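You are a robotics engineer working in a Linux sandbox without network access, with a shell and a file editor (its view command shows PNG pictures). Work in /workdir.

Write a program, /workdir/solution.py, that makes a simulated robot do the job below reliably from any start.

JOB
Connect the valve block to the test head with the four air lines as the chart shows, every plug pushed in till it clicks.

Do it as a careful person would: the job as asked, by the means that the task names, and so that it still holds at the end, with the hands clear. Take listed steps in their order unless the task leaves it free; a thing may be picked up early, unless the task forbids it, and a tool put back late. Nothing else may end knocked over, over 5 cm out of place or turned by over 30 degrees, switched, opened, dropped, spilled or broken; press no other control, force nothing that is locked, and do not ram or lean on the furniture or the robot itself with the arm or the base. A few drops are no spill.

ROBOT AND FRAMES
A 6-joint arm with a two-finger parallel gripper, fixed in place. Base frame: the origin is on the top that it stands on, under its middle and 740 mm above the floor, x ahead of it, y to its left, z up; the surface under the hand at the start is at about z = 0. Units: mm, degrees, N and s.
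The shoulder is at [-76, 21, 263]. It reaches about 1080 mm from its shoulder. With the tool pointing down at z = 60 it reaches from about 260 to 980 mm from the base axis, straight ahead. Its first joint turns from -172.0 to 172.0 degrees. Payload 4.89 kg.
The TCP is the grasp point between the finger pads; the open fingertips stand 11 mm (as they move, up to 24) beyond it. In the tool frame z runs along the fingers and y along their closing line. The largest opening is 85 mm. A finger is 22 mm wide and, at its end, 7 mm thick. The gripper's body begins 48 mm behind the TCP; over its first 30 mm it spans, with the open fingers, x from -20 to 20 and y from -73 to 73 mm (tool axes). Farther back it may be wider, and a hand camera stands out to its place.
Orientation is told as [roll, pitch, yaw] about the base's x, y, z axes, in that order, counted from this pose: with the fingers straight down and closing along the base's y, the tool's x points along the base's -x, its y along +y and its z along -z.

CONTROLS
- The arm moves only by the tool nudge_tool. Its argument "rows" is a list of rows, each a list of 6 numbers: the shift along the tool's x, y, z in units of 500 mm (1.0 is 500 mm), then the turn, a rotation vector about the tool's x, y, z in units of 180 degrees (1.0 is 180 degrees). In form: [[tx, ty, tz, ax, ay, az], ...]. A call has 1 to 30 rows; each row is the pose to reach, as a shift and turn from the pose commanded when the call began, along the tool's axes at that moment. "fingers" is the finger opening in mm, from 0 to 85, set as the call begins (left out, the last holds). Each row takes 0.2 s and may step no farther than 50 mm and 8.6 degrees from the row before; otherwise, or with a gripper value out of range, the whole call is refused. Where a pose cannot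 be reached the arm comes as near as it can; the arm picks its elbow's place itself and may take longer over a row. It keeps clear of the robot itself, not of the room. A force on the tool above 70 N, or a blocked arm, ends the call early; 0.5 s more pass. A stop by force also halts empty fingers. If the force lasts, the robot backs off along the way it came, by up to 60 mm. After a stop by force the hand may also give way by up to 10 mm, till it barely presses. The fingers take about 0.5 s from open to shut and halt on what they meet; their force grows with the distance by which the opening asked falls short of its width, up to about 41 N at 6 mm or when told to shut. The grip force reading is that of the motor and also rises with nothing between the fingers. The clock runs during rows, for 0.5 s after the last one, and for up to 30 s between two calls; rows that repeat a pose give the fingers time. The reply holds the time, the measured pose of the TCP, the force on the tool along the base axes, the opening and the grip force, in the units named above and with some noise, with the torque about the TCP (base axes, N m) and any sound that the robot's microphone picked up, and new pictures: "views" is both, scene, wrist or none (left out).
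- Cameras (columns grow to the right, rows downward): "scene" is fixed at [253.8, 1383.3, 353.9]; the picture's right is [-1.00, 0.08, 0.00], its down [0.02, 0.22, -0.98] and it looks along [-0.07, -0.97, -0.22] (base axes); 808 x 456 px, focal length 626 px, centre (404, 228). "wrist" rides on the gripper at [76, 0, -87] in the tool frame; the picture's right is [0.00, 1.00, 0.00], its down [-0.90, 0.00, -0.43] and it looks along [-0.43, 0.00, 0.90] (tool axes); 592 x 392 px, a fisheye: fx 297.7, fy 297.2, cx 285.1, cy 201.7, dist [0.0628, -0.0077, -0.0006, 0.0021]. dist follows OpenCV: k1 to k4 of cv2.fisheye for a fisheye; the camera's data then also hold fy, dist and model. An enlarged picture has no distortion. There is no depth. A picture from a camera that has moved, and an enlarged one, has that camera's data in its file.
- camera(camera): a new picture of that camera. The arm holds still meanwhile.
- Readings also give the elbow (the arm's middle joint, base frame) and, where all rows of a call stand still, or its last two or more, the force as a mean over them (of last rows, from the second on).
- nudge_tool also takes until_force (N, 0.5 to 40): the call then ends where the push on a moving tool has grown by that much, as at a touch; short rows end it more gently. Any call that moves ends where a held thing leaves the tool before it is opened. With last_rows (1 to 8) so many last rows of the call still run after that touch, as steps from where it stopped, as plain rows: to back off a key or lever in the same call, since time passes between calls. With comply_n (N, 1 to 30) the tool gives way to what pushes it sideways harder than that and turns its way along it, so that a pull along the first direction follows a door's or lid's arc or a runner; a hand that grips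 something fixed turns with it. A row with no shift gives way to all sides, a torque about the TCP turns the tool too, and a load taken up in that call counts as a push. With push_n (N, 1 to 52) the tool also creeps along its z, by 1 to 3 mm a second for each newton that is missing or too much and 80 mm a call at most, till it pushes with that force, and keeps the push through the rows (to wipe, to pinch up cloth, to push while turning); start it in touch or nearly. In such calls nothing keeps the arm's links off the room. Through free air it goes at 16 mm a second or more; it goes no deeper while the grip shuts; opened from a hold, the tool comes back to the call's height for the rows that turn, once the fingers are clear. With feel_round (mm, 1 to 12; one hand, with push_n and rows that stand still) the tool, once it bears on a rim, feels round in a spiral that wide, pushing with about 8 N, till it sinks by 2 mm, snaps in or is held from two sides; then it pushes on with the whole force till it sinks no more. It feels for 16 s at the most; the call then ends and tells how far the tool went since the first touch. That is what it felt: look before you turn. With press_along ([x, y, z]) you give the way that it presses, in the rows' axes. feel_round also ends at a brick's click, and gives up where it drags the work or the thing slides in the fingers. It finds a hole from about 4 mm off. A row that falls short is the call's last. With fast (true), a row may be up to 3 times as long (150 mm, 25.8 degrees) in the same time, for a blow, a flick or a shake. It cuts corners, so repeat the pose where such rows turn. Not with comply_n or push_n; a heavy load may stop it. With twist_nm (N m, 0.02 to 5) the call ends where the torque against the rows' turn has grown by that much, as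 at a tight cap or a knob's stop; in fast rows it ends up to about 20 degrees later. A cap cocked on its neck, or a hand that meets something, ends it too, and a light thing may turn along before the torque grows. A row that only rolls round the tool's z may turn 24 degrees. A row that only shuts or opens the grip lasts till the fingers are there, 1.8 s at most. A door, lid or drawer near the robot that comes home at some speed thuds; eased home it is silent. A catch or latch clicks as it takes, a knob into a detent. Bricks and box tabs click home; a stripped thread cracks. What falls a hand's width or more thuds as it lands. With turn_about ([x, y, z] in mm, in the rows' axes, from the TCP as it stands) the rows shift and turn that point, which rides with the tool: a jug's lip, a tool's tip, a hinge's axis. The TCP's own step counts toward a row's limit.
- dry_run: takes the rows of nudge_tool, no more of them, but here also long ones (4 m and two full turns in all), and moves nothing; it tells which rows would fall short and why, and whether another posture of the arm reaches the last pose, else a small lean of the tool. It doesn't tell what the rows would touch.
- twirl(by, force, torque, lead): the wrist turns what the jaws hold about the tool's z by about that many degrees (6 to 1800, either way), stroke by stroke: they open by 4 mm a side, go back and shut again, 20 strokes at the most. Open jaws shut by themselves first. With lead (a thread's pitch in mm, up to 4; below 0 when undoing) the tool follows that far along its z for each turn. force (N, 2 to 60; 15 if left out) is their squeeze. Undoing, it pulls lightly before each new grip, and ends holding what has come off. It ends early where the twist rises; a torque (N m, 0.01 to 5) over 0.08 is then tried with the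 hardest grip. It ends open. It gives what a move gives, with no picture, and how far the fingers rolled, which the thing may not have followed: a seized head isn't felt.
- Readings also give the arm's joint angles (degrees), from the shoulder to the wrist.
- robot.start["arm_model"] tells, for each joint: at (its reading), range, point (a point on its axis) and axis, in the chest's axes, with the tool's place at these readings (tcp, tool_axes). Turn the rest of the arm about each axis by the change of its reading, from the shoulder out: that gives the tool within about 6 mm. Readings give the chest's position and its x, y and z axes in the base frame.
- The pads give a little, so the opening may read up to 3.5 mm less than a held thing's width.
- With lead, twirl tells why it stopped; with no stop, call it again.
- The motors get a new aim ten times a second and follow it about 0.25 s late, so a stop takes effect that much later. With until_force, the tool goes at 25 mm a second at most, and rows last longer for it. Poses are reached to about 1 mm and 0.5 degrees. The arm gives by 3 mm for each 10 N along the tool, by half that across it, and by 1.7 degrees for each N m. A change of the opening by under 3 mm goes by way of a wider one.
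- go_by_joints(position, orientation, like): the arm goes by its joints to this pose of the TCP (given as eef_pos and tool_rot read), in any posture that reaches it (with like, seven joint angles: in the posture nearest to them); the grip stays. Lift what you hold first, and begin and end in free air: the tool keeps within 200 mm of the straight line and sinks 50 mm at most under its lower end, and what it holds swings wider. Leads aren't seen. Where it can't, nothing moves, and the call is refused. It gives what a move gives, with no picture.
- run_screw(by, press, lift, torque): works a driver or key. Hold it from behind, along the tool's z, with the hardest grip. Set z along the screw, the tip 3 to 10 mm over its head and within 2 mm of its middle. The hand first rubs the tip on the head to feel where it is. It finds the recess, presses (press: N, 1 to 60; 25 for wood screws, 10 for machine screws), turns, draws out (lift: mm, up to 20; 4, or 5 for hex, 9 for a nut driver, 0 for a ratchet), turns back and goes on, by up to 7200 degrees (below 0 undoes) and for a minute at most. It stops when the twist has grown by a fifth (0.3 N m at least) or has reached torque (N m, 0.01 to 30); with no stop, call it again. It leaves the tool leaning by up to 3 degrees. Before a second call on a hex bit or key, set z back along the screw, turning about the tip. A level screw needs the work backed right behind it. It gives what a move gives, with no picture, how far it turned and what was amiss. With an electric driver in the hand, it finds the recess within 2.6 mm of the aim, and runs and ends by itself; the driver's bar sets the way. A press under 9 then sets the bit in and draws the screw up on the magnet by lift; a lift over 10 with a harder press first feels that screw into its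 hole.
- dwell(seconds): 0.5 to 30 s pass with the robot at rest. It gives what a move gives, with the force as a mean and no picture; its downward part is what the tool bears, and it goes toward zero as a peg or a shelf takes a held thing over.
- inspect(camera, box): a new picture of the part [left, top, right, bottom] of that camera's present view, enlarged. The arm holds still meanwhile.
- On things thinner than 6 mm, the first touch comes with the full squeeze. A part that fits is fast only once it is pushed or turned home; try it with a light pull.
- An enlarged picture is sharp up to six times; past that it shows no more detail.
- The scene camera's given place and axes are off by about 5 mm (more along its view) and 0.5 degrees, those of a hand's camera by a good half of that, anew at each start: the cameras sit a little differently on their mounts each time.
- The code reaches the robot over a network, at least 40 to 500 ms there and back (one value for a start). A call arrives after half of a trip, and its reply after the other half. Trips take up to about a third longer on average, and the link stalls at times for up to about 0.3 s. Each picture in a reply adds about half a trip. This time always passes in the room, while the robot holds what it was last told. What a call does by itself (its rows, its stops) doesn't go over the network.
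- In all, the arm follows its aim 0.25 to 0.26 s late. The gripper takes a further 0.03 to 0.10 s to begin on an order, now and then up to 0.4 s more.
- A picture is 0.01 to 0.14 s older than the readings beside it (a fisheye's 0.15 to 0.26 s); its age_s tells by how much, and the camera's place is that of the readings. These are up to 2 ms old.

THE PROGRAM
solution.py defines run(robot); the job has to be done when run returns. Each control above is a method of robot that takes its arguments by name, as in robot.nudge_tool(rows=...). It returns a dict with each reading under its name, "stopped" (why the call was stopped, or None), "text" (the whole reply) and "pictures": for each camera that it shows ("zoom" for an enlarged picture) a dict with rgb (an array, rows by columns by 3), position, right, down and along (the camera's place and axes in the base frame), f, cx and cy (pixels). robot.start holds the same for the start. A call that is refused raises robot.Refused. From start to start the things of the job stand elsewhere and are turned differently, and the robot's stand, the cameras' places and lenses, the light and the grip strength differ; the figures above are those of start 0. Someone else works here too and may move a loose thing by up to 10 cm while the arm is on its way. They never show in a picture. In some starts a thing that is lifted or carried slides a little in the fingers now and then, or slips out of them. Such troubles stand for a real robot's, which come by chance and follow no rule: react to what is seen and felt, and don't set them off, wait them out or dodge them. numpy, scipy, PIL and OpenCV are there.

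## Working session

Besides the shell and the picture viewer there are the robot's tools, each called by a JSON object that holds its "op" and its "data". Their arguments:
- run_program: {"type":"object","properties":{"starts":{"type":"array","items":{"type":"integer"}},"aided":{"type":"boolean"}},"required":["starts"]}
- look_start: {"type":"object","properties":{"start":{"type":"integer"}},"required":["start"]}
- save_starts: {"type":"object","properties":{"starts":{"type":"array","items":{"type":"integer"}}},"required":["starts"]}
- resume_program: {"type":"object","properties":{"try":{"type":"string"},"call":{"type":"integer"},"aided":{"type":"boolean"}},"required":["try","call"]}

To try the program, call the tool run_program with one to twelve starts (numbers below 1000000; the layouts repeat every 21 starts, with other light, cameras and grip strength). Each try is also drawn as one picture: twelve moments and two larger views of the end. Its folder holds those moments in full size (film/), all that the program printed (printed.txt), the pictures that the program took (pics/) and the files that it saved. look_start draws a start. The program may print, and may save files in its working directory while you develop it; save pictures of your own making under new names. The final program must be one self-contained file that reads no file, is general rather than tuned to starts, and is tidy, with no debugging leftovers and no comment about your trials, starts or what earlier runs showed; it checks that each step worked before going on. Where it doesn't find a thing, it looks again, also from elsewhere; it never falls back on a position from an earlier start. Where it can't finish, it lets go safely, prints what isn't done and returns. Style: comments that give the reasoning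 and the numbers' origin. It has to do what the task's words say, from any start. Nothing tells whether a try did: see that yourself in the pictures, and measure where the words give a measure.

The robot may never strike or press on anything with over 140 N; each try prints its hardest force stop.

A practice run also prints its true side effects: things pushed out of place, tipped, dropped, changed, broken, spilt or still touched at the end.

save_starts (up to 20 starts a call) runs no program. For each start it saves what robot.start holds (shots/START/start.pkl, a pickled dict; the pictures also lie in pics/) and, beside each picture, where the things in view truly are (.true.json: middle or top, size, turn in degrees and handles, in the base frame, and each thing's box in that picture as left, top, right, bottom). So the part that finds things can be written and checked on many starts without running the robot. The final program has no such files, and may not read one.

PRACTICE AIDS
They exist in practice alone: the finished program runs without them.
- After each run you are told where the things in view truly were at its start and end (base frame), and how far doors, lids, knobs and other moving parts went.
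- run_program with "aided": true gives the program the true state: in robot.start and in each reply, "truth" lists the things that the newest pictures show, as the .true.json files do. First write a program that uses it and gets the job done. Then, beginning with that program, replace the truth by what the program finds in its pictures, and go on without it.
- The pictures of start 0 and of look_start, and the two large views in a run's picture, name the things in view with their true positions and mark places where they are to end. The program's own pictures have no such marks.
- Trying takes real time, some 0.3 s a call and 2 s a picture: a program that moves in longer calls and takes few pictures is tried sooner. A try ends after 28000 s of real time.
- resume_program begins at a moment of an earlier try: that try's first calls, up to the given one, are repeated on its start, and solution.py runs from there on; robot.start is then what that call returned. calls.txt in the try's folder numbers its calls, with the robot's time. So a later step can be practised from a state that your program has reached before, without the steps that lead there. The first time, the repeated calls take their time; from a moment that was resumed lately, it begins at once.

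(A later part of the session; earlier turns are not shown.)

{"op": "run_program", "data": {"starts": [22,23,24,27,29,30,31,38]}}

```text
start 22: the program ran to its end; ended at 735 s after 480 calls; force stops 0; side effects: none; picture: runs/028_start22/film.png
truly, at the start (base frame, mm): blue air line middle [349.0, 241.0, 5.0]; blue air plug middle [624.0, 216.0, 7.0], turned 83.0 degrees; blue air plug middle [73.0, 251.0, 7.0], turned -93.0 degrees; yellow air line middle [473.0, 289.0, 4.0]; yellow air plug middle [749.0, 308.0, 7.0], turned -38.0 degrees; yellow air plug middle [196.0, 288.0, 7.0], turned -84.0 degrees; green air line middle [501.0, 209.0, 4.0]; green air plug middle [777.0, 229.0, 7.0], turned 91.0 degrees; green air plug middle [225.0, 192.0, 7.0], turned 90.0 degrees; red air line middle [322.0, 250.0, 4.0]; red air plug middle [597.0, 242.0, 7.0], turned -89.0 degrees; red air plug middle [50.0, 210.0, 7.0], turned -75.0 degrees; air line chart middle [814.0, -66.0, 133.0], turned -152.0 degrees
truly, at the end (base frame, mm): blue air line middle [416.0, 269.0, 18.0]; blue air plug middle [575.0, 146.0, 40.0], turned -99.0 degrees; blue air plug middle [265.0, 146.0, 40.0], turned 0.0 degrees; yellow air line middle [416.0, 281.0, 22.0]; yellow air plug middle [535.0, 146.0, 40.0], turned -172.0 degrees; yellow air plug middle [345.0, 146.0, 40.0], turned -1.0 degrees; green air line middle [376.0, 273.0, 23.0]; green air plug middle [495.0, 146.0, 40.0], turned 35.0 degrees; green air plug middle [225.0, 146.0, 40.0], turned 0.0 degrees; red air line middle [374.0, 287.0, 23.0]; red air plug middle [455.0, 146.0, 40.0], turned -5.0 degrees; red air plug middle [305.0, 146.0, 40.0], turned 1.0 degrees
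'g': (2, 7), 'y': (1, 4), 'b': (0, 6)}
     lean -18 room 3.1 slip [0.0, -0.0] [0.3 13.0 -0.5 F11 snap]
  t34 connect yellow 4 (377 -153 7) -7 -> True
     lean 18 room 12.0 slip [0.0, 0.0] [0.3 13.7 -0.1 F12 snap]
  t77 connect yellow 1 (-210 -162 8) 170 -> True
     at (554 -202 107)     grip -> None 0 []
  t121 connect blue 6 (500 -116 7) -2 -> None
     by (356 -119 8) w 7.0 shift (-34 -29) -30 lift 35 score 29 True
  t128 tow blue 6 (500 -116 7) seen -> True
     lean -30 room 12.0 slip [0.0, -0.0] [0.2 12.4 -0.3 F-0 snap]
  t164 connect blue 6 (454 -207 7) -29 -> True
     by (-67 -97 4) w 7.0 shift (23 -39) 0 lift 35 score 35 True
  t207 tow blue 0 (-140 -98 7) seen -> True
     lean 18 room 12.0 slip [-0.0, 0.0] [0.6 -1.6 1.0 F1] [0.1 11.7 -0.0 F-4] [0.1 11.8 -0.1 F8] [0.1 12.0 -0.0 F6] [0.2 12.0 -0.0 F0] [0.4 8.9 0.2 F-0] [0.4 8.9 0.1 F-0] [0.3 11.3 0.1 F21 snap]
  t268 connect blue 0 (-119 -132 7) 173 -> True
     lean 18 room 1.2 slip [-0.0, 0.0] [0.1 10.6 0.6 F-4] [0.3 13.3 0.4 F13 snap]
  t314 connect red 3 (-21 -111 7) 173 -> True
     at (539 -161 85)     grip -> None 0 []
  t354 connect red 5 (493 -98 7) 33 -> None
     by (382 -171 4) w 7.0 shift (-42 15) -60 lift 35 score 24 True
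  t365 tow red 5 (493 -98 7) seen -> True
     lean -18 room 12.0 slip [0.0, 0.0] [0.4 12.9 -0.0 F0 snap]
  t402 connect red 5 (479 -156 7) 29 -> True
     by (218 -72 4) w 7.0 shift (-8 -44) -30 lift 40 score 30 True
  t444 tow green 7 (348 -56 7) seen -> True
     by (340 -107 7) w 14.0 shift (-8 -44) 0 lift 37 score 38 True
  t477 tow green 7 (340 -107 7) seen -> True
     at (314 -93 97)     grip -> None 0 []
  t517 connect green 7 (335 -151 7) -6 -> None
     by (335 -151 7) w 14.0 shift (0 0) 0 lift 36 score 43 True
  t524 tow green 7 (335 -151 7) seen -> True
     at (315 -93 95)     grip -> None 0 []
  t562 connect green 7 (336 -150 7) -8 -> None
     by (336 -150 7) w 14.0 shift (0 0) 0 lift 35 score 48 True
  t570 tow green 7 (336 -150 7) seen -> True
     at (321 -91 95)     grip -> None 0 []
  t603 connect green 7 (338 -150 7) -9 -> None
     by (338 -150 7) w 14.0 shift (0 0) 0 lift 35 score 57 True
  t610 tow green 7 (338 -150 7) seen -> True
     lean 18 room 12.0 slip [2.1, 0.4] [0.1 13.7 -0.9 F9] [0.3 15.9 -0.4 F13 snap]
  t644 connect green 2 (-208 -106 8) -180 -> True
     lean -30 room 12.0 slip [0.0, 0.0] [0.1 8.6 -1.5 F1] [-0.1 12.5 -0.4 F14 snap]
  t690 connect green 7 (464 -128 9) 16 -> True
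all four lines are connected as the chart shows

start 23: the program ran to its end; ended at 773 s after 457 calls; force stops 0; side effects: none; picture: runs/028_start23/film.png
truly, at the start (base frame, mm): blue air line middle [399.0, 326.0, 5.0]; blue air plug middle [662.0, 244.0, 7.0], turned -110.0 degrees; blue air plug middle [129.0, 369.0, 7.0], turned 88.0 degrees; yellow air line middle [512.0, 342.0, 4.0]; yellow air plug middle [784.0, 372.0, 7.0], turned -78.0 degrees; yellow air plug middle [241.0, 379.0, 8.0], turned 130.0 degrees; green air line middle [303.0, 256.0, 4.0]; green air plug middle [580.0, 243.0, 7.0], turned 84.0 degrees; green air plug middle [27.0, 267.0, 7.0], turned 86.0 degrees; red air line middle [491.0, 420.0, 4.0]; red air plug middle [767.0, 438.0, 7.0], turned 91.0 degrees; red air plug middle [214.0, 412.0, 7.0], turned -91.0 degrees
truly, at the end (base frame, mm): blue air line middle [422.0, 357.0, 36.0]; blue air plug middle [575.0, 246.0, 40.0], turned 0.0 degrees; blue air plug middle [265.0, 246.0, 40.0], turned -1.0 degrees; yellow air line middle [405.0, 375.0, 23.0]; yellow air plug middle [535.0, 246.0, 40.0], turned -116.0 degrees; yellow air plug middle [345.0, 246.0, 40.0], turned 175.0 degrees; green air line middle [359.0, 360.0, 21.0]; green air plug middle [495.0, 246.0, 40.0], turned 3.0 degrees; green air plug middle [226.0, 246.0, 40.0], turned 179.0 degrees; red air line middle [364.0, 384.0, 20.0]; red air plug middle [456.0, 246.0, 40.0], turned -1.0 degrees; red air plug middle [305.0, 246.0, 40.0], turned 3.0 degrees
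3 -> True
     by (546 -31 7) w 14.0 shift (-40 -69) 0 lift 37 score 36 True
  t322 tow green 7 (546 -31 7) seen -> True
     by (330 -80 4) w 7.0 shift (-125 0) 30 lift 39 score 16 True
  t371 tow green 2 (-26 -7 8) seen -> True
     lean -30 room 12.0 slip [-0.0, 0.0] [-0.0 10.4 -0.5 F-2] [0.2 12.3 -0.2 F9 snap]
  t416 connect green 7 (407 -44 7) 55 -> True
     by (137 -79 4) w 7.0 shift (-61 -51) 30 lift 35 score 22 True
     at (163 -87 102)     grip -> None 0 []
     by (166 -99 7) w 7.0 shift (-75 -27) 30 lift 35 score 20 True
  t458 tow green 2 (43 -26 8) seen -> True
     by (162 -155 10) w 7.0 shift (0 0) 30 lift 35 score 31 True
     at (117 -109 99)     grip -> None 0 []
     by (132 -154 10) w 7.0 shift (-45 0) 30 lift 35 score 28 True
     at (105 -212 99)     grip -> None 0 []
     by (195 -144 9) w 7.0 shift (-34 29) 30 lift 35 score 25 True
     at (148 -101 97)     grip -> None 0 []
  t510 tow green 2 (121 -36 7) seen -> None
     by (170 -152 11) w 7.0 shift (-34 29) 30 lift 35 score 34 True
     at (124 -107 101)     grip -> None 0 []
     by (134 -155 10) w 7.0 shift (-45 0) 60 lift 35 score 22 True
  t543 tow green 2 (121 -35 7) seen -> True
     by (163 -160 7) w 7.0 shift (-42 15) 0 lift 35 score 48 True
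     at (110 -124 96)     grip -> None 0 []
     by (193 -139 7) w 7.0 shift (-42 -15) 0 lift 35 score 45 True
     at (212 -200 96)     grip -> None 0 []
     by (133 -177 7) w 7.0 shift (8 44) 30 lift 35 score 38 True
     at (88 -132 96)     grip -> None 0 []
  t589 tow green 2 (9 -131 9) seen -> None
     by (167 -158 4) w 7.0 shift (-34 29) 0 lift 35 score 52 True
     at (115 -121 93)     grip -> None 0 []
     by (137 -176 4) w 7.0 shift (-62 108) 0 lift 35 score 52 True
     at (134 -242 93)     grip -> None 0 []
     by (197 -136 4) w 7.0 shift (0 0) 30 lift 35 score 50 True
  t618 tow green 2 (8 -130 8) seen -> True
     by (166 -162 4) w 7.0 shift (-42 15) 0 lift 35 score 60 True
  t658 tow green 2 (23 -104 9) seen -> True
     by (135 -136 13) w 7.0 shift (0 0) 30 lift 35 score 63 True
     at (93 -89 102)     grip -> None 0 []
     by (170 -126 10) w 7.0 shift (-34 29) 30 lift 35 score 53 True
     at (162 -189 98)     grip -> None 0 []
     by (109 -139 14) w 7.0 shift (8 -44) 30 lift 35 score 49 True
  t689 tow green 2 (12 -58 7) seen -> True
     lean 18 room 2.2 slip [0.0, -0.0] [-0.2 -1.5 -0.5 F2] [0.2 12.9 -0.1 F11 snap]
  t738 connect green 2 (3 -170 8) 167 -> True
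all four lines are connected as the chart shows

start 24: the program ran to its end; ended at 795 s after 467 calls; force stops 0; side effects: none; picture: runs/028_start24/film.png
truly, at the start (base frame, mm): blue air line middle [444.0, -397.0, 4.0]; blue air plug middle [676.0, -548.0, 7.0], turned -128.0 degrees; blue air plug middle [215.0, -242.0, 7.0], turned -117.0 degrees; yellow air line middle [370.0, -245.0, 4.0]; yellow air plug middle [565.0, -441.0, 7.0], turned -127.0 degrees; yellow air plug middle [174.0, -49.0, 7.0], turned 43.0 degrees; green air line middle [284.0, -422.0, 4.0]; green air plug middle [488.0, -608.0, 7.0], turned 39.0 degrees; green air plug middle [80.0, -235.0, 7.0], turned 44.0 degrees; red air line middle [376.0, -356.0, 5.0]; red air plug middle [567.0, -556.0, 7.0], turned 44.0 degrees; red air plug middle [196.0, -145.0, 7.0], turned -142.0 degrees
truly, at the end (base frame, mm): blue air line middle [379.0, -361.0, 20.0]; blue air plug middle [403.0, -551.0, 40.0], turned 141.0 degrees; blue air plug middle [185.0, -332.0, 40.0], turned 136.0 degrees; yellow air line middle [394.0, -347.0, 24.0]; yellow air plug middle [375.0, -523.0, 40.0], turned -74.0 degrees; yellow air plug middle [241.0, -388.0, 40.0], turned -45.0 degrees; green air line middle [352.0, -345.0, 27.0]; green air plug middle [347.0, -494.0, 40.0], turned 133.0 degrees; green air plug middle [156.0, -304.0, 40.0], turned 135.0 degrees; red air line middle [378.0, -332.0, 23.0]; red air plug middle [319.0, -467.0, 40.0], turned 136.0 degrees; red air plug middle [213.0, -360.0, 40.0], turned -45.0 degrees
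.6 0.7 F11 snap]
  t157 connect yellow 4 (338 -65 8) 62 -> True
     lean 38 room 12.0 slip [0.0, -0.0] [0.2 13.8 -0.8 F10 snap]
  t198 connect red 5 (431 -151 7) -8 -> True
     lean 18 room 12.0 slip [-0.0, 0.0] [0.3 10.4 0.3 F-1] [0.2 13.3 0.6 F9 snap]
  t238 connect red 3 (-171 -110 7) 165 -> True
     at (358 -57 176)     grip -> None 0 []
  t278 connect blue 6 (348 -95 7) 10 -> None
     by (348 -95 7) w 14.0 shift (-34 -29) 0 lift 35 score 27 True
  t287 tow blue 6 (348 -95 7) seen -> True
     lean 26 room 7.3 slip [0.0, -0.0] [-0.1 14.0 -0.2 F10 snap]
  t317 connect blue 6 (314 -127 7) 6 -> True
     lean 18 room 12.0 slip [0.0, 0.0] [-0.1 -2.0 0.1 F0] [0.2 11.3 -0.3 F-6] [0.2 11.6 -0.1 F8] [0.2 11.8 -0.0 F6] [0.2 11.8 -0.0 F0] [1.5 9.9 -1.1 F0] [0.6 9.9 -0.9 F0] [0.2 11.9 -0.8 F11 snap]
  t362 connect blue 0 (-135 -198 7) 178 -> True
     by (-37 -27 4) w 7.0 shift (-90 -156) -30 lift 35 score -37 False
  t409 tow green 7 (451 -6 7) seen -> True
     by (204 -110 4) w 7.0 shift (-34 -29) -60 lift 35 score 15 True
  t444 tow green 7 (326 -27 7) seen -> True
     at (298 -106 96)     grip -> None 0 []
  t476 connect green 7 (315 -169 7) -11 -> None
     by (315 -169 7) w 14.0 shift (0 0) 0 lift 35 score 31 True
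  t483 tow green 7 (315 -169 7) seen -> True
     at (299 -105 95)     grip -> None 0 []
  t532 connect green 7 (316 -166 7) -11 -> None
     by (209 -144 4) w 7.0 shift (0 0) -30 lift 36 score 32 True
  t538 tow green 7 (316 -166 7) seen -> True
     at (308 -130 96)     grip -> None 0 []
  t563 connect green 7 (308 -191 7) -28 -> None
     by (308 -191 7) w 14.0 shift (-117 43) 0 lift 35 score 41 True
     at (311 -187 73)     grip -> False 1 [(0, np.float64(12.0), 26.0)]
  t570 tow green 7 (308 -191 7) seen -> False
     at (307 -128 96)     grip -> None 0 []
  t601 connect green 7 (308 -191 7) -29 -> None
     by (308 -191 7) w 14.0 shift (-117 43) -30 lift 35 score 52 True
  t608 tow green 7 (308 -191 7) seen -> True
     lean 18 room 12.0 slip [0.0, -0.0] [0.3 8.7 -1.1 F2] [0.2 12.7 -1.1 F14 snap]
  t659 connect green 2 (-238 -214 8) -130 -> True
     by (226 -163 4) w 7.0 shift (-301 109) -60 lift 40 score 28 True
     t 731 heard None stop stopped in row 23: the force on the tool changed by as much  F (7 -1 -1) at (-46 -68 126) gap 5.1
  t700 tow green 7 (464 -36 7) seen -> True
     lean 26 room 12.0 slip [0.0, 0.0] [0.3 12.9 -0.6 F1 snap]
  t756 connect green 7 (398 -65 7) 18 -> True
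all four lines are connected as the chart shows

start 27: the program ran to its end; ended at 825 s after 390 calls; force stops 0; side effects: none; picture: runs/028_start27/film.png
truly, at the start (base frame, mm): blue air line middle [352.0, -384.0, 36.0]; blue air plug middle [198.0, -572.0, 96.0], turned -66.0 degrees; blue air plug middle [401.0, -125.0, 7.0], turned 174.0 degrees; yellow air line middle [495.0, -506.0, 4.0]; yellow air plug middle [510.0, -782.0, 7.0], turned -169.0 degrees; yellow air plug middle [480.0, -229.0, 7.0], turned 1.0 degrees; green air line middle [320.0, -394.0, 4.0]; green air plug middle [349.0, -669.0, 7.0], turned -3.0 degrees; green air plug middle [290.0, -119.0, 7.0], turned 2.0 degrees; red air line middle [376.0, -513.0, 4.0]; red air plug middle [424.0, -785.0, 7.0], turned 4.0 degrees; red air plug middle [328.0, -240.0, 7.0], turned -168.0 degrees; air line chart middle [83.0, -814.0, 133.0], turned 118.0 degrees
truly, at the end (base frame, mm): blue air line middle [410.0, -397.0, 23.0]; blue air plug middle [295.0, -574.0, 40.0], turned -88.0 degrees; blue air plug middle [295.0, -265.0, 40.0], turned -91.0 degrees; yellow air line middle [423.0, -401.0, 21.0]; yellow air plug middle [295.0, -535.0, 40.0], turned 111.0 degrees; yellow air plug middle [295.0, -344.0, 40.0], turned -86.0 degrees; green air line middle [418.0, -351.0, 19.0]; green air plug middle [296.0, -495.0, 40.0], turned -93.0 degrees; green air plug middle [295.0, -225.0, 40.0], turned -91.0 degrees; red air line middle [432.0, -367.0, 22.0]; red air plug middle [295.0, -455.0, 40.0], turned -98.0 degrees; red air plug middle [295.0, -304.0, 40.0], turned -87.0 degrees
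bench [ 284.5 -574.5    0. ] 90.08 [ 0.65 -2.78 -1.    0.35  0.3   0.02] {'r': (3, 5), 'g': (2, 7), 'y': (1, 4), 'b': (0, 6)}
     lean -18 room 12.0 slip [0.0, 0.0] [-0.3 13.6 -0.4 F12 snap]
  t82 connect yellow 4 (344 -196 7) 2 -> True
     lean 18 room 12.0 slip [0.0, -0.0] [0.0 10.2 0.5 F-3] [0.1 12.7 0.5 F10 snap]
  t138 connect yellow 1 (-205 -225 7) 179 -> True
     lean 18 room 12.0 slip [-0.0, 0.0] [-0.1 13.1 0.5 F9 snap]
  t204 connect blue 0 (4 86 94) 114 -> True
     lean -30 room 12.0 slip [-0.0, 0.0] [-0.0 11.2 0.3 F-4] [-0.3 12.8 0.4 F9 snap]
  t245 connect blue 6 (423 -117 7) 20 -> True
     by (210 -71 4) w 7.0 shift (40 -69) 0 lift 35 score 31 True
  t305 tow red 5 (332 -45 7) seen -> True
     by (266 -76 6) w 7.0 shift (40 -69) 0 lift 38 score 34 True
     at (325 -56 114)     grip -> None 0 []
     by (216 -153 4) w 7.0 shift (0 0) -30 lift 41 score 31 True
  t362 tow red 5 (278 -26 9) seen -> True
     lean -18 room 2.1 slip [0.0, 0.0] [-0.1 9.6 -0.4 F-2] [0.1 13.5 -0.3 F13 snap]
  t425 connect red 5 (347 -85 7) 34 -> True
     lean 18 room 12.0 slip [0.0, -0.0] [-0.2 13.2 -0.2 F10 snap]
  t486 connect red 3 (-156 -111 7) 171 -> True
     by (-10 -53 4) w 7.0 shift (169 -62) -60 lift 36 score -44 True
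  t530 tow green 7 (453 -7 7) seen -> True
     by (41 -242 4) w 7.0 shift (-169 62) -60 lift 38 score 23 True
  t574 tow green 2 (9 -276 -0) seen -> True
     by (195 -51 4) w 7.0 shift (23 -39) -30 lift 42 score 30 True
  t624 tow green 7 (319 -11 7) seen -> True
     at (334 -105 96)     grip -> None 0 []
  t662 connect green 7 (350 -79 7) -1 -> None
     by (350 -79 7) w 14.0 shift (42 -15) 0 lift 35 score 43 True
  t671 tow green 7 (350 -79 7) seen -> True
     lean 18 room 12.0 slip [0.0, -0.0] [0.0 11.1 0.1 F-3] [0.1 12.3 0.0 F10 snap]
  t722 connect green 2 (-124 -136 7) 148 -> True
     lean -30 room 12.0 slip [0.0, -0.0] [-0.2 13.4 -0.3 F12 snap]
  t775 connect green 7 (498 -56 7) 25 -> True
all four lines are connected as the chart shows

start 29: the program ran to its end; ended at 525 s after 319 calls; force stops 0; side effects: none; picture: runs/028_start29/film.png
truly, at the start (base frame, mm): blue air line middle [515.0, 290.0, 4.0]; blue air plug middle [790.0, 290.0, 7.0], turned 87.0 degrees; blue air plug middle [250.0, 237.0, 7.0], turned 108.0 degrees; yellow air line middle [417.0, 233.0, 8.0]; yellow air plug middle [691.0, 196.0, 7.0], turned 90.0 degrees; yellow air plug middle [151.0, 308.0, 7.0], turned -112.0 degrees; green air line middle [623.0, 249.0, 4.0]; green air plug middle [898.0, 259.0, 7.0], turned 89.0 degrees; green air plug middle [351.0, 210.0, 7.0], turned 101.0 degrees; red air line middle [679.0, 337.0, 4.0]; red air plug middle [955.0, 350.0, 7.0], turned 89.0 degrees; red air plug middle [403.0, 325.0, 7.0], turned -86.0 degrees
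truly, at the end (base frame, mm): blue air line middle [562.0, 318.0, 19.0]; blue air plug middle [725.0, 196.0, 40.0], turned -115.0 degrees; blue air plug middle [415.0, 196.0, 40.0], turned 176.0 degrees; yellow air line middle [540.0, 214.0, 21.0]; yellow air plug middle [732.0, 193.0, 7.0], turned 91.0 degrees; yellow air plug middle [495.0, 196.0, 40.0], turned 2.0 degrees; green air line middle [504.0, 326.0, 19.0]; green air plug middle [645.0, 196.0, 40.0], turned -10.0 degrees; green air plug middle [375.0, 196.0, 40.0], turned -176.0 degrees; red air line middle [523.0, 337.0, 21.0]; red air plug middle [605.0, 197.0, 40.0], turned -1.0 degrees; red air plug middle [455.0, 196.0, 40.0], turned 3.0 degrees
bench [724.6 185.3   0. ] -179.94 [ 2.12 -0.34  3.6   0.23 -0.11 -0.12] {'r': (3, 5), 'g': (2, 7), 'y': (1, 4), 'b': (0, 6)}
     by (321 -140 7) w 14.0 shift (-34 -29) 0 lift 37 score 38 True
  t29 tow red 5 (321 -140 7) seen -> True
     lean -18 room 12.0 slip [-0.0, 0.0] [-0.0 13.0 -0.4 F12 snap]
  t76 connect red 5 (286 -171 7) -1 -> True
     lean 18 room 12.0 slip [0.0, 0.0] [-0.3 10.9 0.4 F-4] [-0.2 12.1 0.4 F9 snap]
  t119 connect red 3 (-173 -173 7) 171 -> True
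     lean 18 room 11.0 slip [-0.0, 0.0] [-0.3 12.9 -0.4 F2 snap]
  t163 connect blue 0 (-63 -104 7) 179 -> True
     lean -30 room 1.7 slip [-0.0, 0.0] [-0.2 13.4 -0.1 F11 snap]
  t200 connect blue 6 (464 -55 7) 18 -> True
     lean -18 room 12.0 slip [0.0, -0.0] [-0.3 10.4 -0.4 F-5] [-0.4 12.5 -0.2 F10 snap]
  t244 connect yellow 4 (380 -304 -26) -70 -> True
  t290 tow yellow 1 (-8 -5 3) seen -> None
     lean 18 room 0.0 slip [2.1, 0.5] [-0.2 11.4 0.4 F-3] [-0.1 11.6 0.4 F8] [-0.1 11.8 0.4 F5] [-0.1 11.9 0.4 F0] [0.3 9.4 -0.7 F0] [-0.2 9.4 -0.7 F0] [0.1 11.5 -0.2 F15 snap]
  t290 connect green 2 (-171 -72 7) -177 -> True
     by (423 -36 4) w 7.0 shift (14 -79) 0 lift 38 score 34 True
  t357 tow green 7 (457 -6 7) seen -> True
     lean -30 room 12.0 slip [0.0, 0.0] [-0.2 13.1 -0.1 F0 snap]
  t389 connect green 7 (486 -99 7) 29 -> True
  t450 tow yellow 1 (-5 -8 7) seen -> None
  t478 tow yellow 1 (-6 -7 7) seen -> None
  t488 tow yellow 1 (-7 -6 3) seen -> None
  t497 tow yellow 1 (-6 -7 7) seen -> None
  t523 tow yellow 1 (-8 -5 2) seen -> None
stopped: no plug is left that can be gripped
not done: the yellow line isn't in valve port 2

start 30: the program ran to its end; ended at 770 s after 360 calls; force stops 0; side effects: none; picture: runs/028_start30/film.png
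truly, at the start (base frame, mm): blue air line middle [411.0, 219.0, 10.0]; blue air plug middle [683.0, 191.0, 7.0], turned 75.0 degrees; blue air plug middle [138.0, 197.0, 8.0], turned -110.0 degrees; yellow air line middle [520.0, 389.0, 4.0]; yellow air plug middle [797.0, 382.0, 7.0], turned -84.0 degrees; yellow air plug middle [244.0, 397.0, 7.0], turned 87.0 degrees; green air line middle [364.0, 221.0, 8.0]; green air plug middle [638.0, 228.0, 8.0], turned -170.0 degrees; green air plug middle [94.0, 179.0, 7.0], turned 97.0 degrees; red air line middle [488.0, 242.0, 4.0]; red air plug middle [764.0, 261.0, 7.0], turned 92.0 degrees; red air plug middle [212.0, 225.0, 7.0], turned -68.0 degrees
truly, at the end (base frame, mm): blue air line middle [405.0, 306.0, 25.0]; blue air plug middle [574.0, 196.0, 40.0], turned -177.0 degrees; blue air plug middle [266.0, 197.0, 40.0], turned 177.0 degrees; yellow air line middle [404.0, 323.0, 19.0]; yellow air plug middle [535.0, 196.0, 40.0], turned -38.0 degrees; yellow air plug middle [345.0, 196.0, 40.0], turned 6.0 degrees; green air line middle [351.0, 325.0, 24.0]; green air plug middle [495.0, 196.0, 40.0], turned 124.0 degrees; green air plug middle [225.0, 196.0, 40.0], turned -12.0 degrees; red air line middle [392.0, 333.0, 22.0]; red air plug middle [455.0, 196.0, 40.0], turned 172.0 degrees; red air plug middle [305.0, 196.0, 40.0], turned -176.0 degrees
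bench [574.9 185.6   0. ] -179.94 [ 2.14 -2.12  0.49  0.29  0.22 -0.04] {'r': (3, 5), 'g': (2, 7), 'y': (1, 4), 'b': (0, 6)}
     lean -18 room 12.0 slip [0.0, 0.0] [0.2 10.9 -0.6 F-3] [0.1 13.0 -0.1 F9 snap]
  t41 connect yellow 4 (330 -212 7) -2 -> True
     lean 18 room 12.0 slip [2.1, 0.4] [-0.2 13.6 -1.1 F9] [0.1 15.8 -0.4 F14 snap]
  t98 connect yellow 1 (-208 -198 9) 174 -> True
     by (-86 -68 4) w 7.0 shift (-169 -62) -60 lift 39 score -11 True
  t155 tow red 5 (361 -40 7) seen -> True
     lean -18 room 12.0 slip [-1.8, 0.1] [-0.8 -1.7 -0.1 F-0] [-0.7 -0.8 -0.0 F1] [0.7 7.7 -2.1 F0] [0.7 12.1 -1.6 F16 snap]
  t200 connect red 5 (157 -107 7) 22 -> True
     lean 18 room 12.0 slip [2.8, 0.6] [-0.3 13.0 -2.1 F-2] [-0.1 13.3 -1.6 F8] [-0.2 13.4 -1.5 F6] [-0.2 13.3 -1.6 F0] [-0.4 10.3 1.8 F1] [0.0 10.4 1.4 F0] [0.1 12.9 0.8 F11 snap]
  t275 connect red 3 (-173 -130 9) 163 -> True
     by (-69 -16 4) w 7.0 shift (-235 -86) -60 lift 38 score -23 False
  t337 tow blue 6 (435 -13 7) seen -> True
     at (213 -111 93)     grip -> None 0 []
  t406 connect green 7 (224 -49 7) 16 -> None
     by (-78 -125 14) w 7.0 shift (-34 -29) -60 lift 35 score 10 True
  t416 tow green 7 (224 -49 7) seen -> True
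     lean -30 room 5.3 slip [-0.0, 0.0] [-0.4 13.5 -1.2 F10 snap]
  t451 connect green 7 (190 -117 7) 26 -> True
     by (228 -148 28) w 7.0 shift (80 0) -60 lift 35 score 10 True
     at (264 -201 117)     grip -> None 0 []
  t504 tow green 2 (-114 -127 7) seen -> None
     by (129 -163 9) w 7.0 shift (42 -15) -30 lift 64 score 25 True
  t520 tow blue 6 (360 -78 43) seen -> True
  t562 tow green 2 (-79 -129 7) seen -> None
     by (362 -72 45) w 14.0 shift (14 -79) -30 lift 35 score 38 True
  t562 tow blue 6 (362 -72 45) seen -> True
  t607 tow green 2 (-78 -133 7) seen -> None
     lean -30 room 11.6 slip [0.0, -0.0] [0.2 11.5 1.2 F-5] [-0.2 12.0 -0.1 F9 snap]
  t607 connect blue 6 (375 -132 9) 17 -> True
     lean 18 room 12.0 slip [-0.0, 0.0] [-0.1 10.5 -0.1 F-3] [-0.2 13.3 -0.2 F8 snap]
  t661 connect blue 0 (-144 -136 7) 169 -> True
     lean 18 room 5.0 slip [0.0, -0.0] [-0.8 1.2 -0.4 F3] [-0.1 8.6 -2.0 F-0] [-0.2 13.9 -2.7 F12] [-0.0 15.8 -2.2 F15 snap]
  t709 connect green 2 (-34 -108 7) 155 -> True
all four lines are connected as the chart shows

start 31: the program ran to its end; ended at 72 s after 151 calls; force stops 0; side effects: none; picture: runs/028_start31/film.png
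truly, at the start (base frame, mm): blue air line middle [389.0, -511.0, 4.0]; blue air plug middle [386.0, -787.0, 7.0], turned -4.0 degrees; blue air plug middle [392.0, -234.0, 7.0], turned -2.0 degrees; yellow air line middle [462.0, -412.0, 4.0]; yellow air plug middle [484.0, -687.0, 7.0], turned 3.0 degrees; yellow air plug middle [417.0, -141.0, 7.0], turned 13.0 degrees; green air line middle [356.0, -492.0, 4.0]; green air plug middle [350.0, -769.0, 7.0], turned -10.0 degrees; green air plug middle [362.0, -216.0, 7.0], turned -5.0 degrees; red air line middle [458.0, -465.0, 5.0]; red air plug middle [420.0, -734.0, 7.0], turned 179.0 degrees; red air plug middle [564.0, -214.0, -8.0], turned 39.0 degrees
truly, at the end (base frame, mm): blue air line middle [389.0, -511.0, 4.0]; blue air plug middle [386.0, -787.0, 7.0], turned -4.0 degrees; blue air plug middle [392.0, -234.0, 7.0], turned -2.0 degrees; yellow air line middle [462.0, -412.0, 4.0]; yellow air plug middle [484.0, -687.0, 7.0], turned 3.0 degrees; yellow air plug middle [417.0, -141.0, 7.0], turned 13.0 degrees; green air line middle [356.0, -492.0, 4.0]; green air plug middle [350.0, -769.0, 7.0], turned -10.0 degrees; green air plug middle [362.0, -216.0, 7.0], turned -5.0 degrees; red air line middle [458.0, -465.0, 5.0]; red air plug middle [420.0, -734.0, 7.0], turned 179.0 degrees; red air plug middle [564.0, -214.0, -8.0], turned 39.0 degrees
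stopped: the hand's camera doesn't find the ports
not done: no line is connected

start 38: the program ran to its end; ended at 1057 s after 463 calls; force stops 0; side effects: al yellow line a on the floor; al yellow line b on the floor; picture: runs/028_start38/film.png
truly, at the start (base frame, mm): blue air line middle [520.0, 343.0, 4.0]; blue air plug middle [795.0, 338.0, 7.0], turned 93.0 degrees; blue air plug middle [246.0, 337.0, 7.0], turned 96.0 degrees; yellow air line middle [676.0, 357.0, 27.0]; yellow air plug middle [926.0, 443.0, 7.0], turned -86.0 degrees; yellow air plug middle [496.0, 176.0, 74.0], turned -162.0 degrees; green air line middle [515.0, 282.0, 4.0]; green air plug middle [791.0, 271.0, 7.0], turned 80.0 degrees; green air plug middle [239.0, 293.0, 7.0], turned 84.0 degrees; red air line middle [468.0, 306.0, 35.0]; red air plug middle [370.0, 243.0, 13.0], turned 130.0 degrees; red air plug middle [300.0, 403.0, 8.0], turned -110.0 degrees
truly, at the end (base frame, mm): blue air line middle [513.0, 369.0, 17.0]; blue air plug middle [675.0, 246.0, 40.0], turned -16.0 degrees; blue air plug middle [365.0, 246.0, 40.0], turned 172.0 degrees; green air line middle [453.0, 376.0, 19.0]; green air plug middle [595.0, 246.0, 40.0], turned -131.0 degrees; green air plug middle [325.0, 246.0, 40.0], turned 179.0 degrees; red air line middle [411.0, 345.0, 17.0]; red air plug middle [291.0, 260.0, 8.0], turned 74.0 degrees; red air plug middle [405.0, 247.0, 40.0], turned 177.0 degrees
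 132 8) unseen -> True
  t504 tow red 3 (359 -18 7) seen -> None
     lean 18 room 12.0 slip [0.0, 0.0] [0.1 12.9 0.3 F12 snap]
  t504 connect green 2 (-114 -35 7) 178 -> True
  t560 tow red 3 (378 -26 8) seen -> None
     t 582 heard thud, thud stop None F (0 -0 0) at (349 -60 60) gap 14.3
     lean -30 room 12.0 slip [0.0, 0.0] [0.1 11.2 0.0 F-3] [0.2 12.1 0.0 F9] [0.2 12.3 0.1 F7] [0.2 12.3 0.1 F0] [0.2 9.3 1.4 F-1] [0.4 9.3 1.3 F0] [-0.1 11.5 0.7 F19 snap]
  t560 connect green 7 (482 -56 7) 32 -> True
  t638 tow yellow 1 (353 -47 39) unseen -> None
  t638 tow red 3 (382 -25 8) seen -> None
  t638 tow yellow 4 (787 148 4) unseen -> None
  t692 tow yellow 1 (342 -35 4) unseen -> None
  t692 tow red 3 (382 -25 8) seen -> None
  t692 tow yellow 4 (783 172 3) unseen -> None
  t743 tow yellow 1 (327 -274 42) unseen -> None
  t743 tow yellow 4 (393 -20 4) unseen -> None
  t743 tow red 3 (382 -25 8) seen -> None
     by (272 -51 40) w 7.0 shift (-8 -44) 30 lift 35 score 12 False
     t 802 heard None stop stopped in row 2: the force on the tool changed by as much a F (-1 -1 -7) at (273 -58 76) gap 4.7
  t775 tow red 3 (382 -25 9) seen -> True
  t835 tow yellow 1 (353 -47 39) unseen -> None
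  t835 tow red 3 (382 -25 8) seen -> None
  t835 tow yellow 4 (790 119 4) unseen -> None
  t871 tow red 3 (382 -25 8) seen -> None
  t896 tow yellow 1 (-13 -292 10) unseen -> None
  t896 tow red 3 (382 -24 7) seen -> None
  t896 tow yellow 4 (381 -19 4) unseen -> None
  t916 tow yellow 1 (73 -290 45) unseen -> None
     by (271 -48 41) w 7.0 shift (-23 -39) 30 lift 35 score 71 False
     t 935 heard None stop stopped in row 2: the force on the tool changed by as much a F (-1 -1 -6) at (271 -54 70) gap 4.8
  t916 tow red 3 (382 -25 8) seen -> True
  t959 tow yellow 1 (-12 -287 4) unseen -> None
  t959 tow yellow 4 (393 -18 4) unseen -> None
  t959 tow red 3 (382 -25 8) seen -> None
  t1004 tow yellow 1 (337 -33 4) unseen -> None
  t1004 tow red 3 (382 -25 8) seen -> None
  t1004 tow yellow 4 (795 107 4) unseen -> None
  t1029 tow yellow 1 (-10 -281 4) unseen -> None
  t1029 tow yellow 4 (396 -18 4) unseen -> None
  t1029 tow red 3 (382 -25 8) seen -> None
  t1054 tow yellow 1 (352 -47 39) unseen -> None
  t1054 tow red 3 (382 -25 9) seen -> None
  t1054 tow yellow 4 (788 116 4) unseen -> None
stopped: too many steps have failed
not done: the red line isn't in valve port 4
not done: the yellow line isn't in valve port 2
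not done: the yellow line isn't in the head's first port
```

```bash
cd /workdir; head -32 runs/028_start38/printed.txt | cut -c1-200; python dev/show.py 028_start38 028_start29; ls runs/028_start31/pics; cat runs/028_start31/calls.txt | awk '{print $4}' | uniq -c | tr '\n' ' '
```

```text
bench [675.2 235.8   0. ] -179.99 [ 2.01  1.78 -1.71 -0.3   0.15  0.16] {'r': (3, 5), 'g': (2, 7), 'y': (1, 4), 'b': (0, 6)}
     lean -18 room 12.0 slip [0.0, 0.0] [-0.1 2.8 -0.9 F0] [0.4 11.0 -0.8 F2] [0.4 11.0 -0.8 F18] [0.4 11.1 -0.7 F18] [0.4 10.8 -0.8 F1] [-0.5 11.5 1.0 F-0] [-0.7 11.6 0.9 F0] [-0.6 13.8 1.0 F9]
  t58 connect red 5 (373 -167 7) -17 -> False
     lean -18 room 12.0 slip [-0.0, 0.0] [1.1 9.0 -2.0 F-1] [0.4 14.0 -0.3 F12 snap]
  t155 connect red 5 (362 -170 8) -1 -> True
     by (112 -99 33) w 7.0 shift (61 51) 0 lift 35 score -53 True
  t237 tow red 3 (182 -345 33) unseen -> True
  t296 tow red 3 (314 -7 7) seen -> None
     lean 18 room 12.0 slip [0.0, 0.0] [0.1 12.9 -0.1 F9 snap]
  t296 connect blue 0 (-118 -102 7) -176 -> True
  t355 tow red 3 (309 -7 7) seen -> None
     lean -30 room 11.7 slip [0.0, 0.0] [0.2 14.2 0.0 F0 snap]
  t355 connect blue 6 (467 -100 7) 6 -> True
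     by (113 -55 6) w 7.0 shift (22 -123) 60 lift 35 score 24 True
     at (67 -103 98)     grip -> None 0 []
     by (140 -103 4) w 7.0 shift (250 0) 30 lift 35 score -18 False
  t426 tow red 3 (-21 132 8) unseen -> True
  t504 tow red 3 (359 -18 7) seen -> None
     lean 18 room 12.0 slip [0.0, 0.0] [0.1 12.9 0.3 F12 snap]
  t504 connect green 2 (-114 -35 7) 178 -> True
  t560 tow red 3 (378 -26 8) seen -> None
     t 582 heard thud, thud stop None F (0 -0 0) at (349 -60 60) gap 14.3
     lean -30 room 12.0 slip [0.0, 0.0] [0.1 11.2 0.0 F-3] [0.2 12.1 0.0 F9] [0.2 12.3 0.1 F7] [0.2 12.3 0.1 F0] [0.2 9.3 1.4 F-1] [0.4 9.3 1.3 F0] [-0.1 11.5 0.7 F19 snap]
  t560 connect green 7 (482 -56 7) 32 -> True
  t638 tow yellow 1 (353 -47 39) unseen -> None
  t638 tow red 3 (382 -25 8) seen -> None
  t638 tow yellow 4 (787 148 4) unseen -> None
  t692 tow yellow 1 (342 -35 4) unseen -> None
  t692 tow red 3 (382 -25 8) seen -> None
  t692 tow yellow 4 (783 172 3) unseen -> None
  t743 tow yellow 1 (327 -274 42) unseen -> None
  t743 tow yellow 4 (393 -20 4) unseen -> None
000_scene.json
000_scene.png
000_wrist.json
000_wrist.png
001_zoom.json
001_zoom.png
      1 inspect     150 dry_run 
```

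View /workdir/dev/a.png

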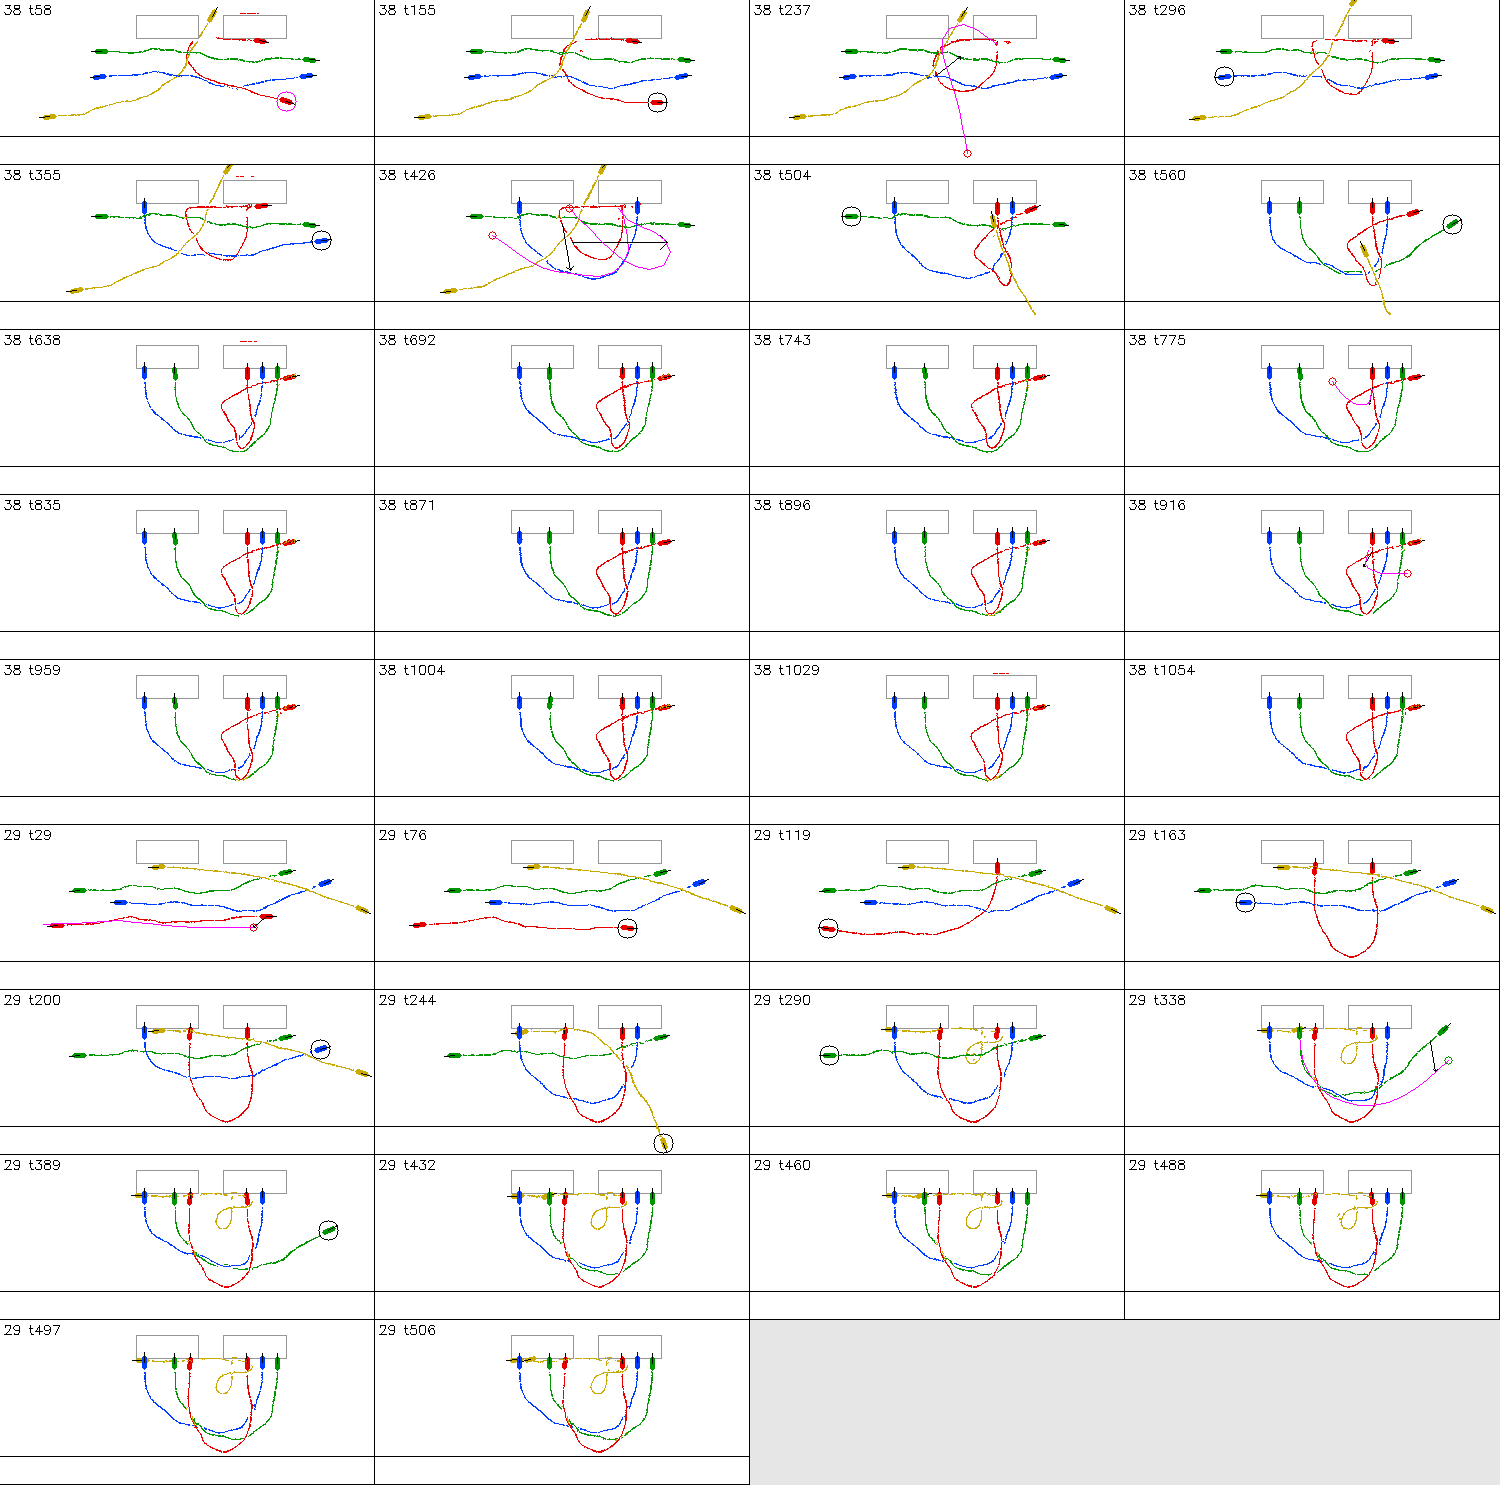

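View /workdir/runs/028_start38/film.png

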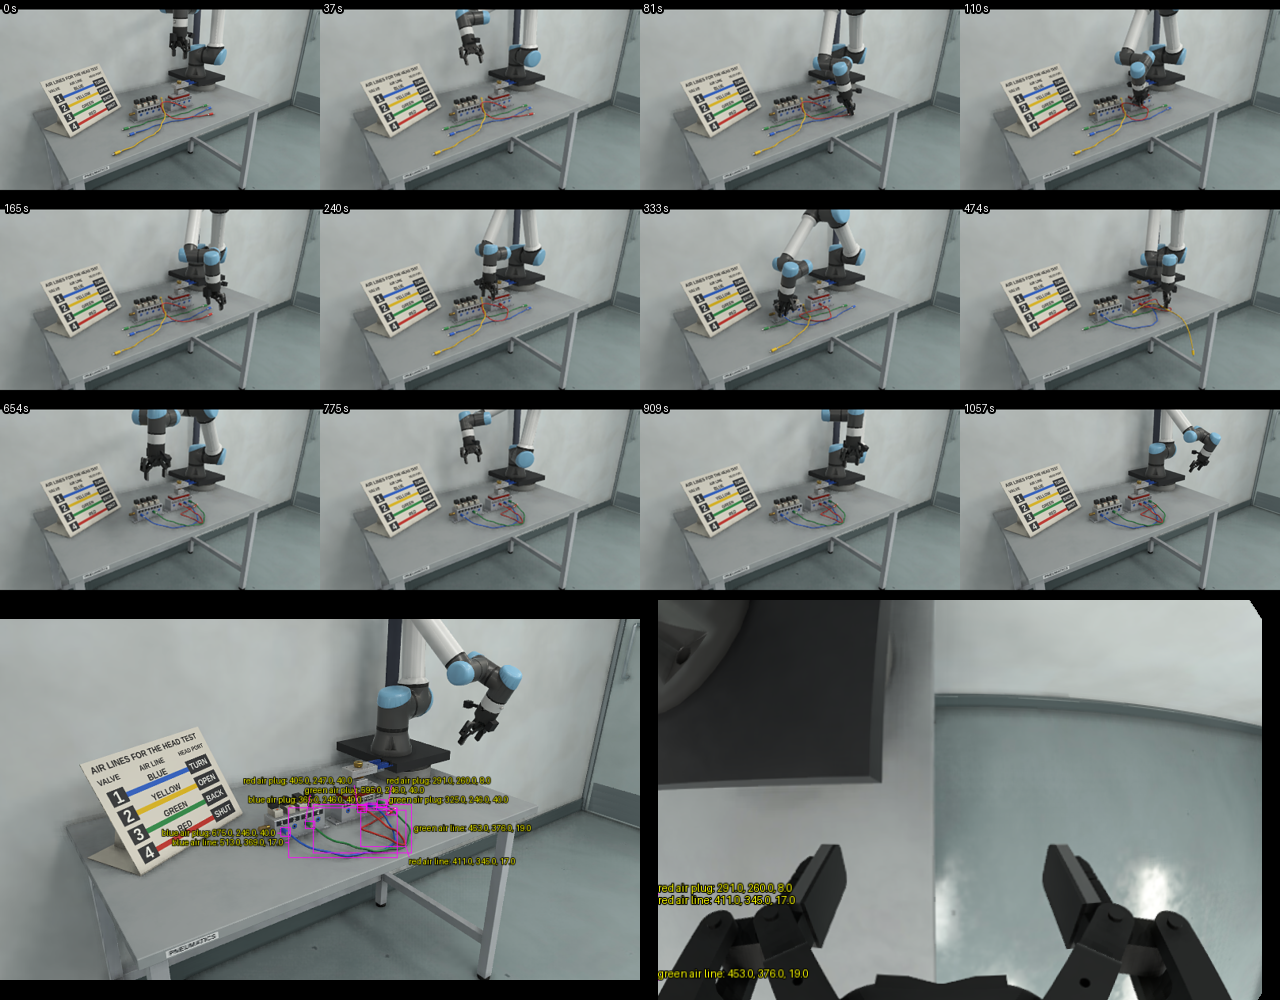

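```bash
cd /workdir; ls; wc -l src/*.py; ls dev | head -80; ls runs | tail -30
```

```text
bak
dev
pics
runs
shots
solution.py
src
start0
  397 src/p1_base.py
  147 src/p2_room.py
  211 src/p3_bench.py
  106 src/p4_chart.py
  307 src/p5_lines.py
  347 src/p6_grips.py
  377 src/p7_job.py
 1892 total
a.png
b.png
base0.py
build.sh
charts.pkl
close.pkl
close2.pkl
common.py
dry_rows.pkl
ed.py
inhand.pkl
lib0.py
lines.pkl
m1.py
m2.py
m3.py
m4.py
m5.py
m6.py
m7.py
m8.py
m9.py
n1.py
n2.py
n3.py
n4.py
n5.py
n6.py
n7.py
q1.py
q2.py
q3.py
r1.py
r2.py
r3.py
r4.py
r5.py
s1.py
s2.py
s3.py
scenes0.png
scenes1.png
scenes2.png
scenes3.png
sh.py
show.py
sol.py
t1.py
u1.py
x_c2.py
x_collect.py
x_t1.py
x_t2.py
x_t3.py
x_v1.py
x_v2.py
016_start12
017_start12
018_start12
019_start12
020_start12
021_start11
021_start12
021_start14
021_start4
023_start11
024_start11
024_start12
024_start14
024_start16
025_start21
025_start25
025_start32
025_start33
026_start21
026_start32
027_start21
027_start32
028_start22
028_start23
028_start24
028_start27
028_start29
028_start30
028_start31
028_start38
```

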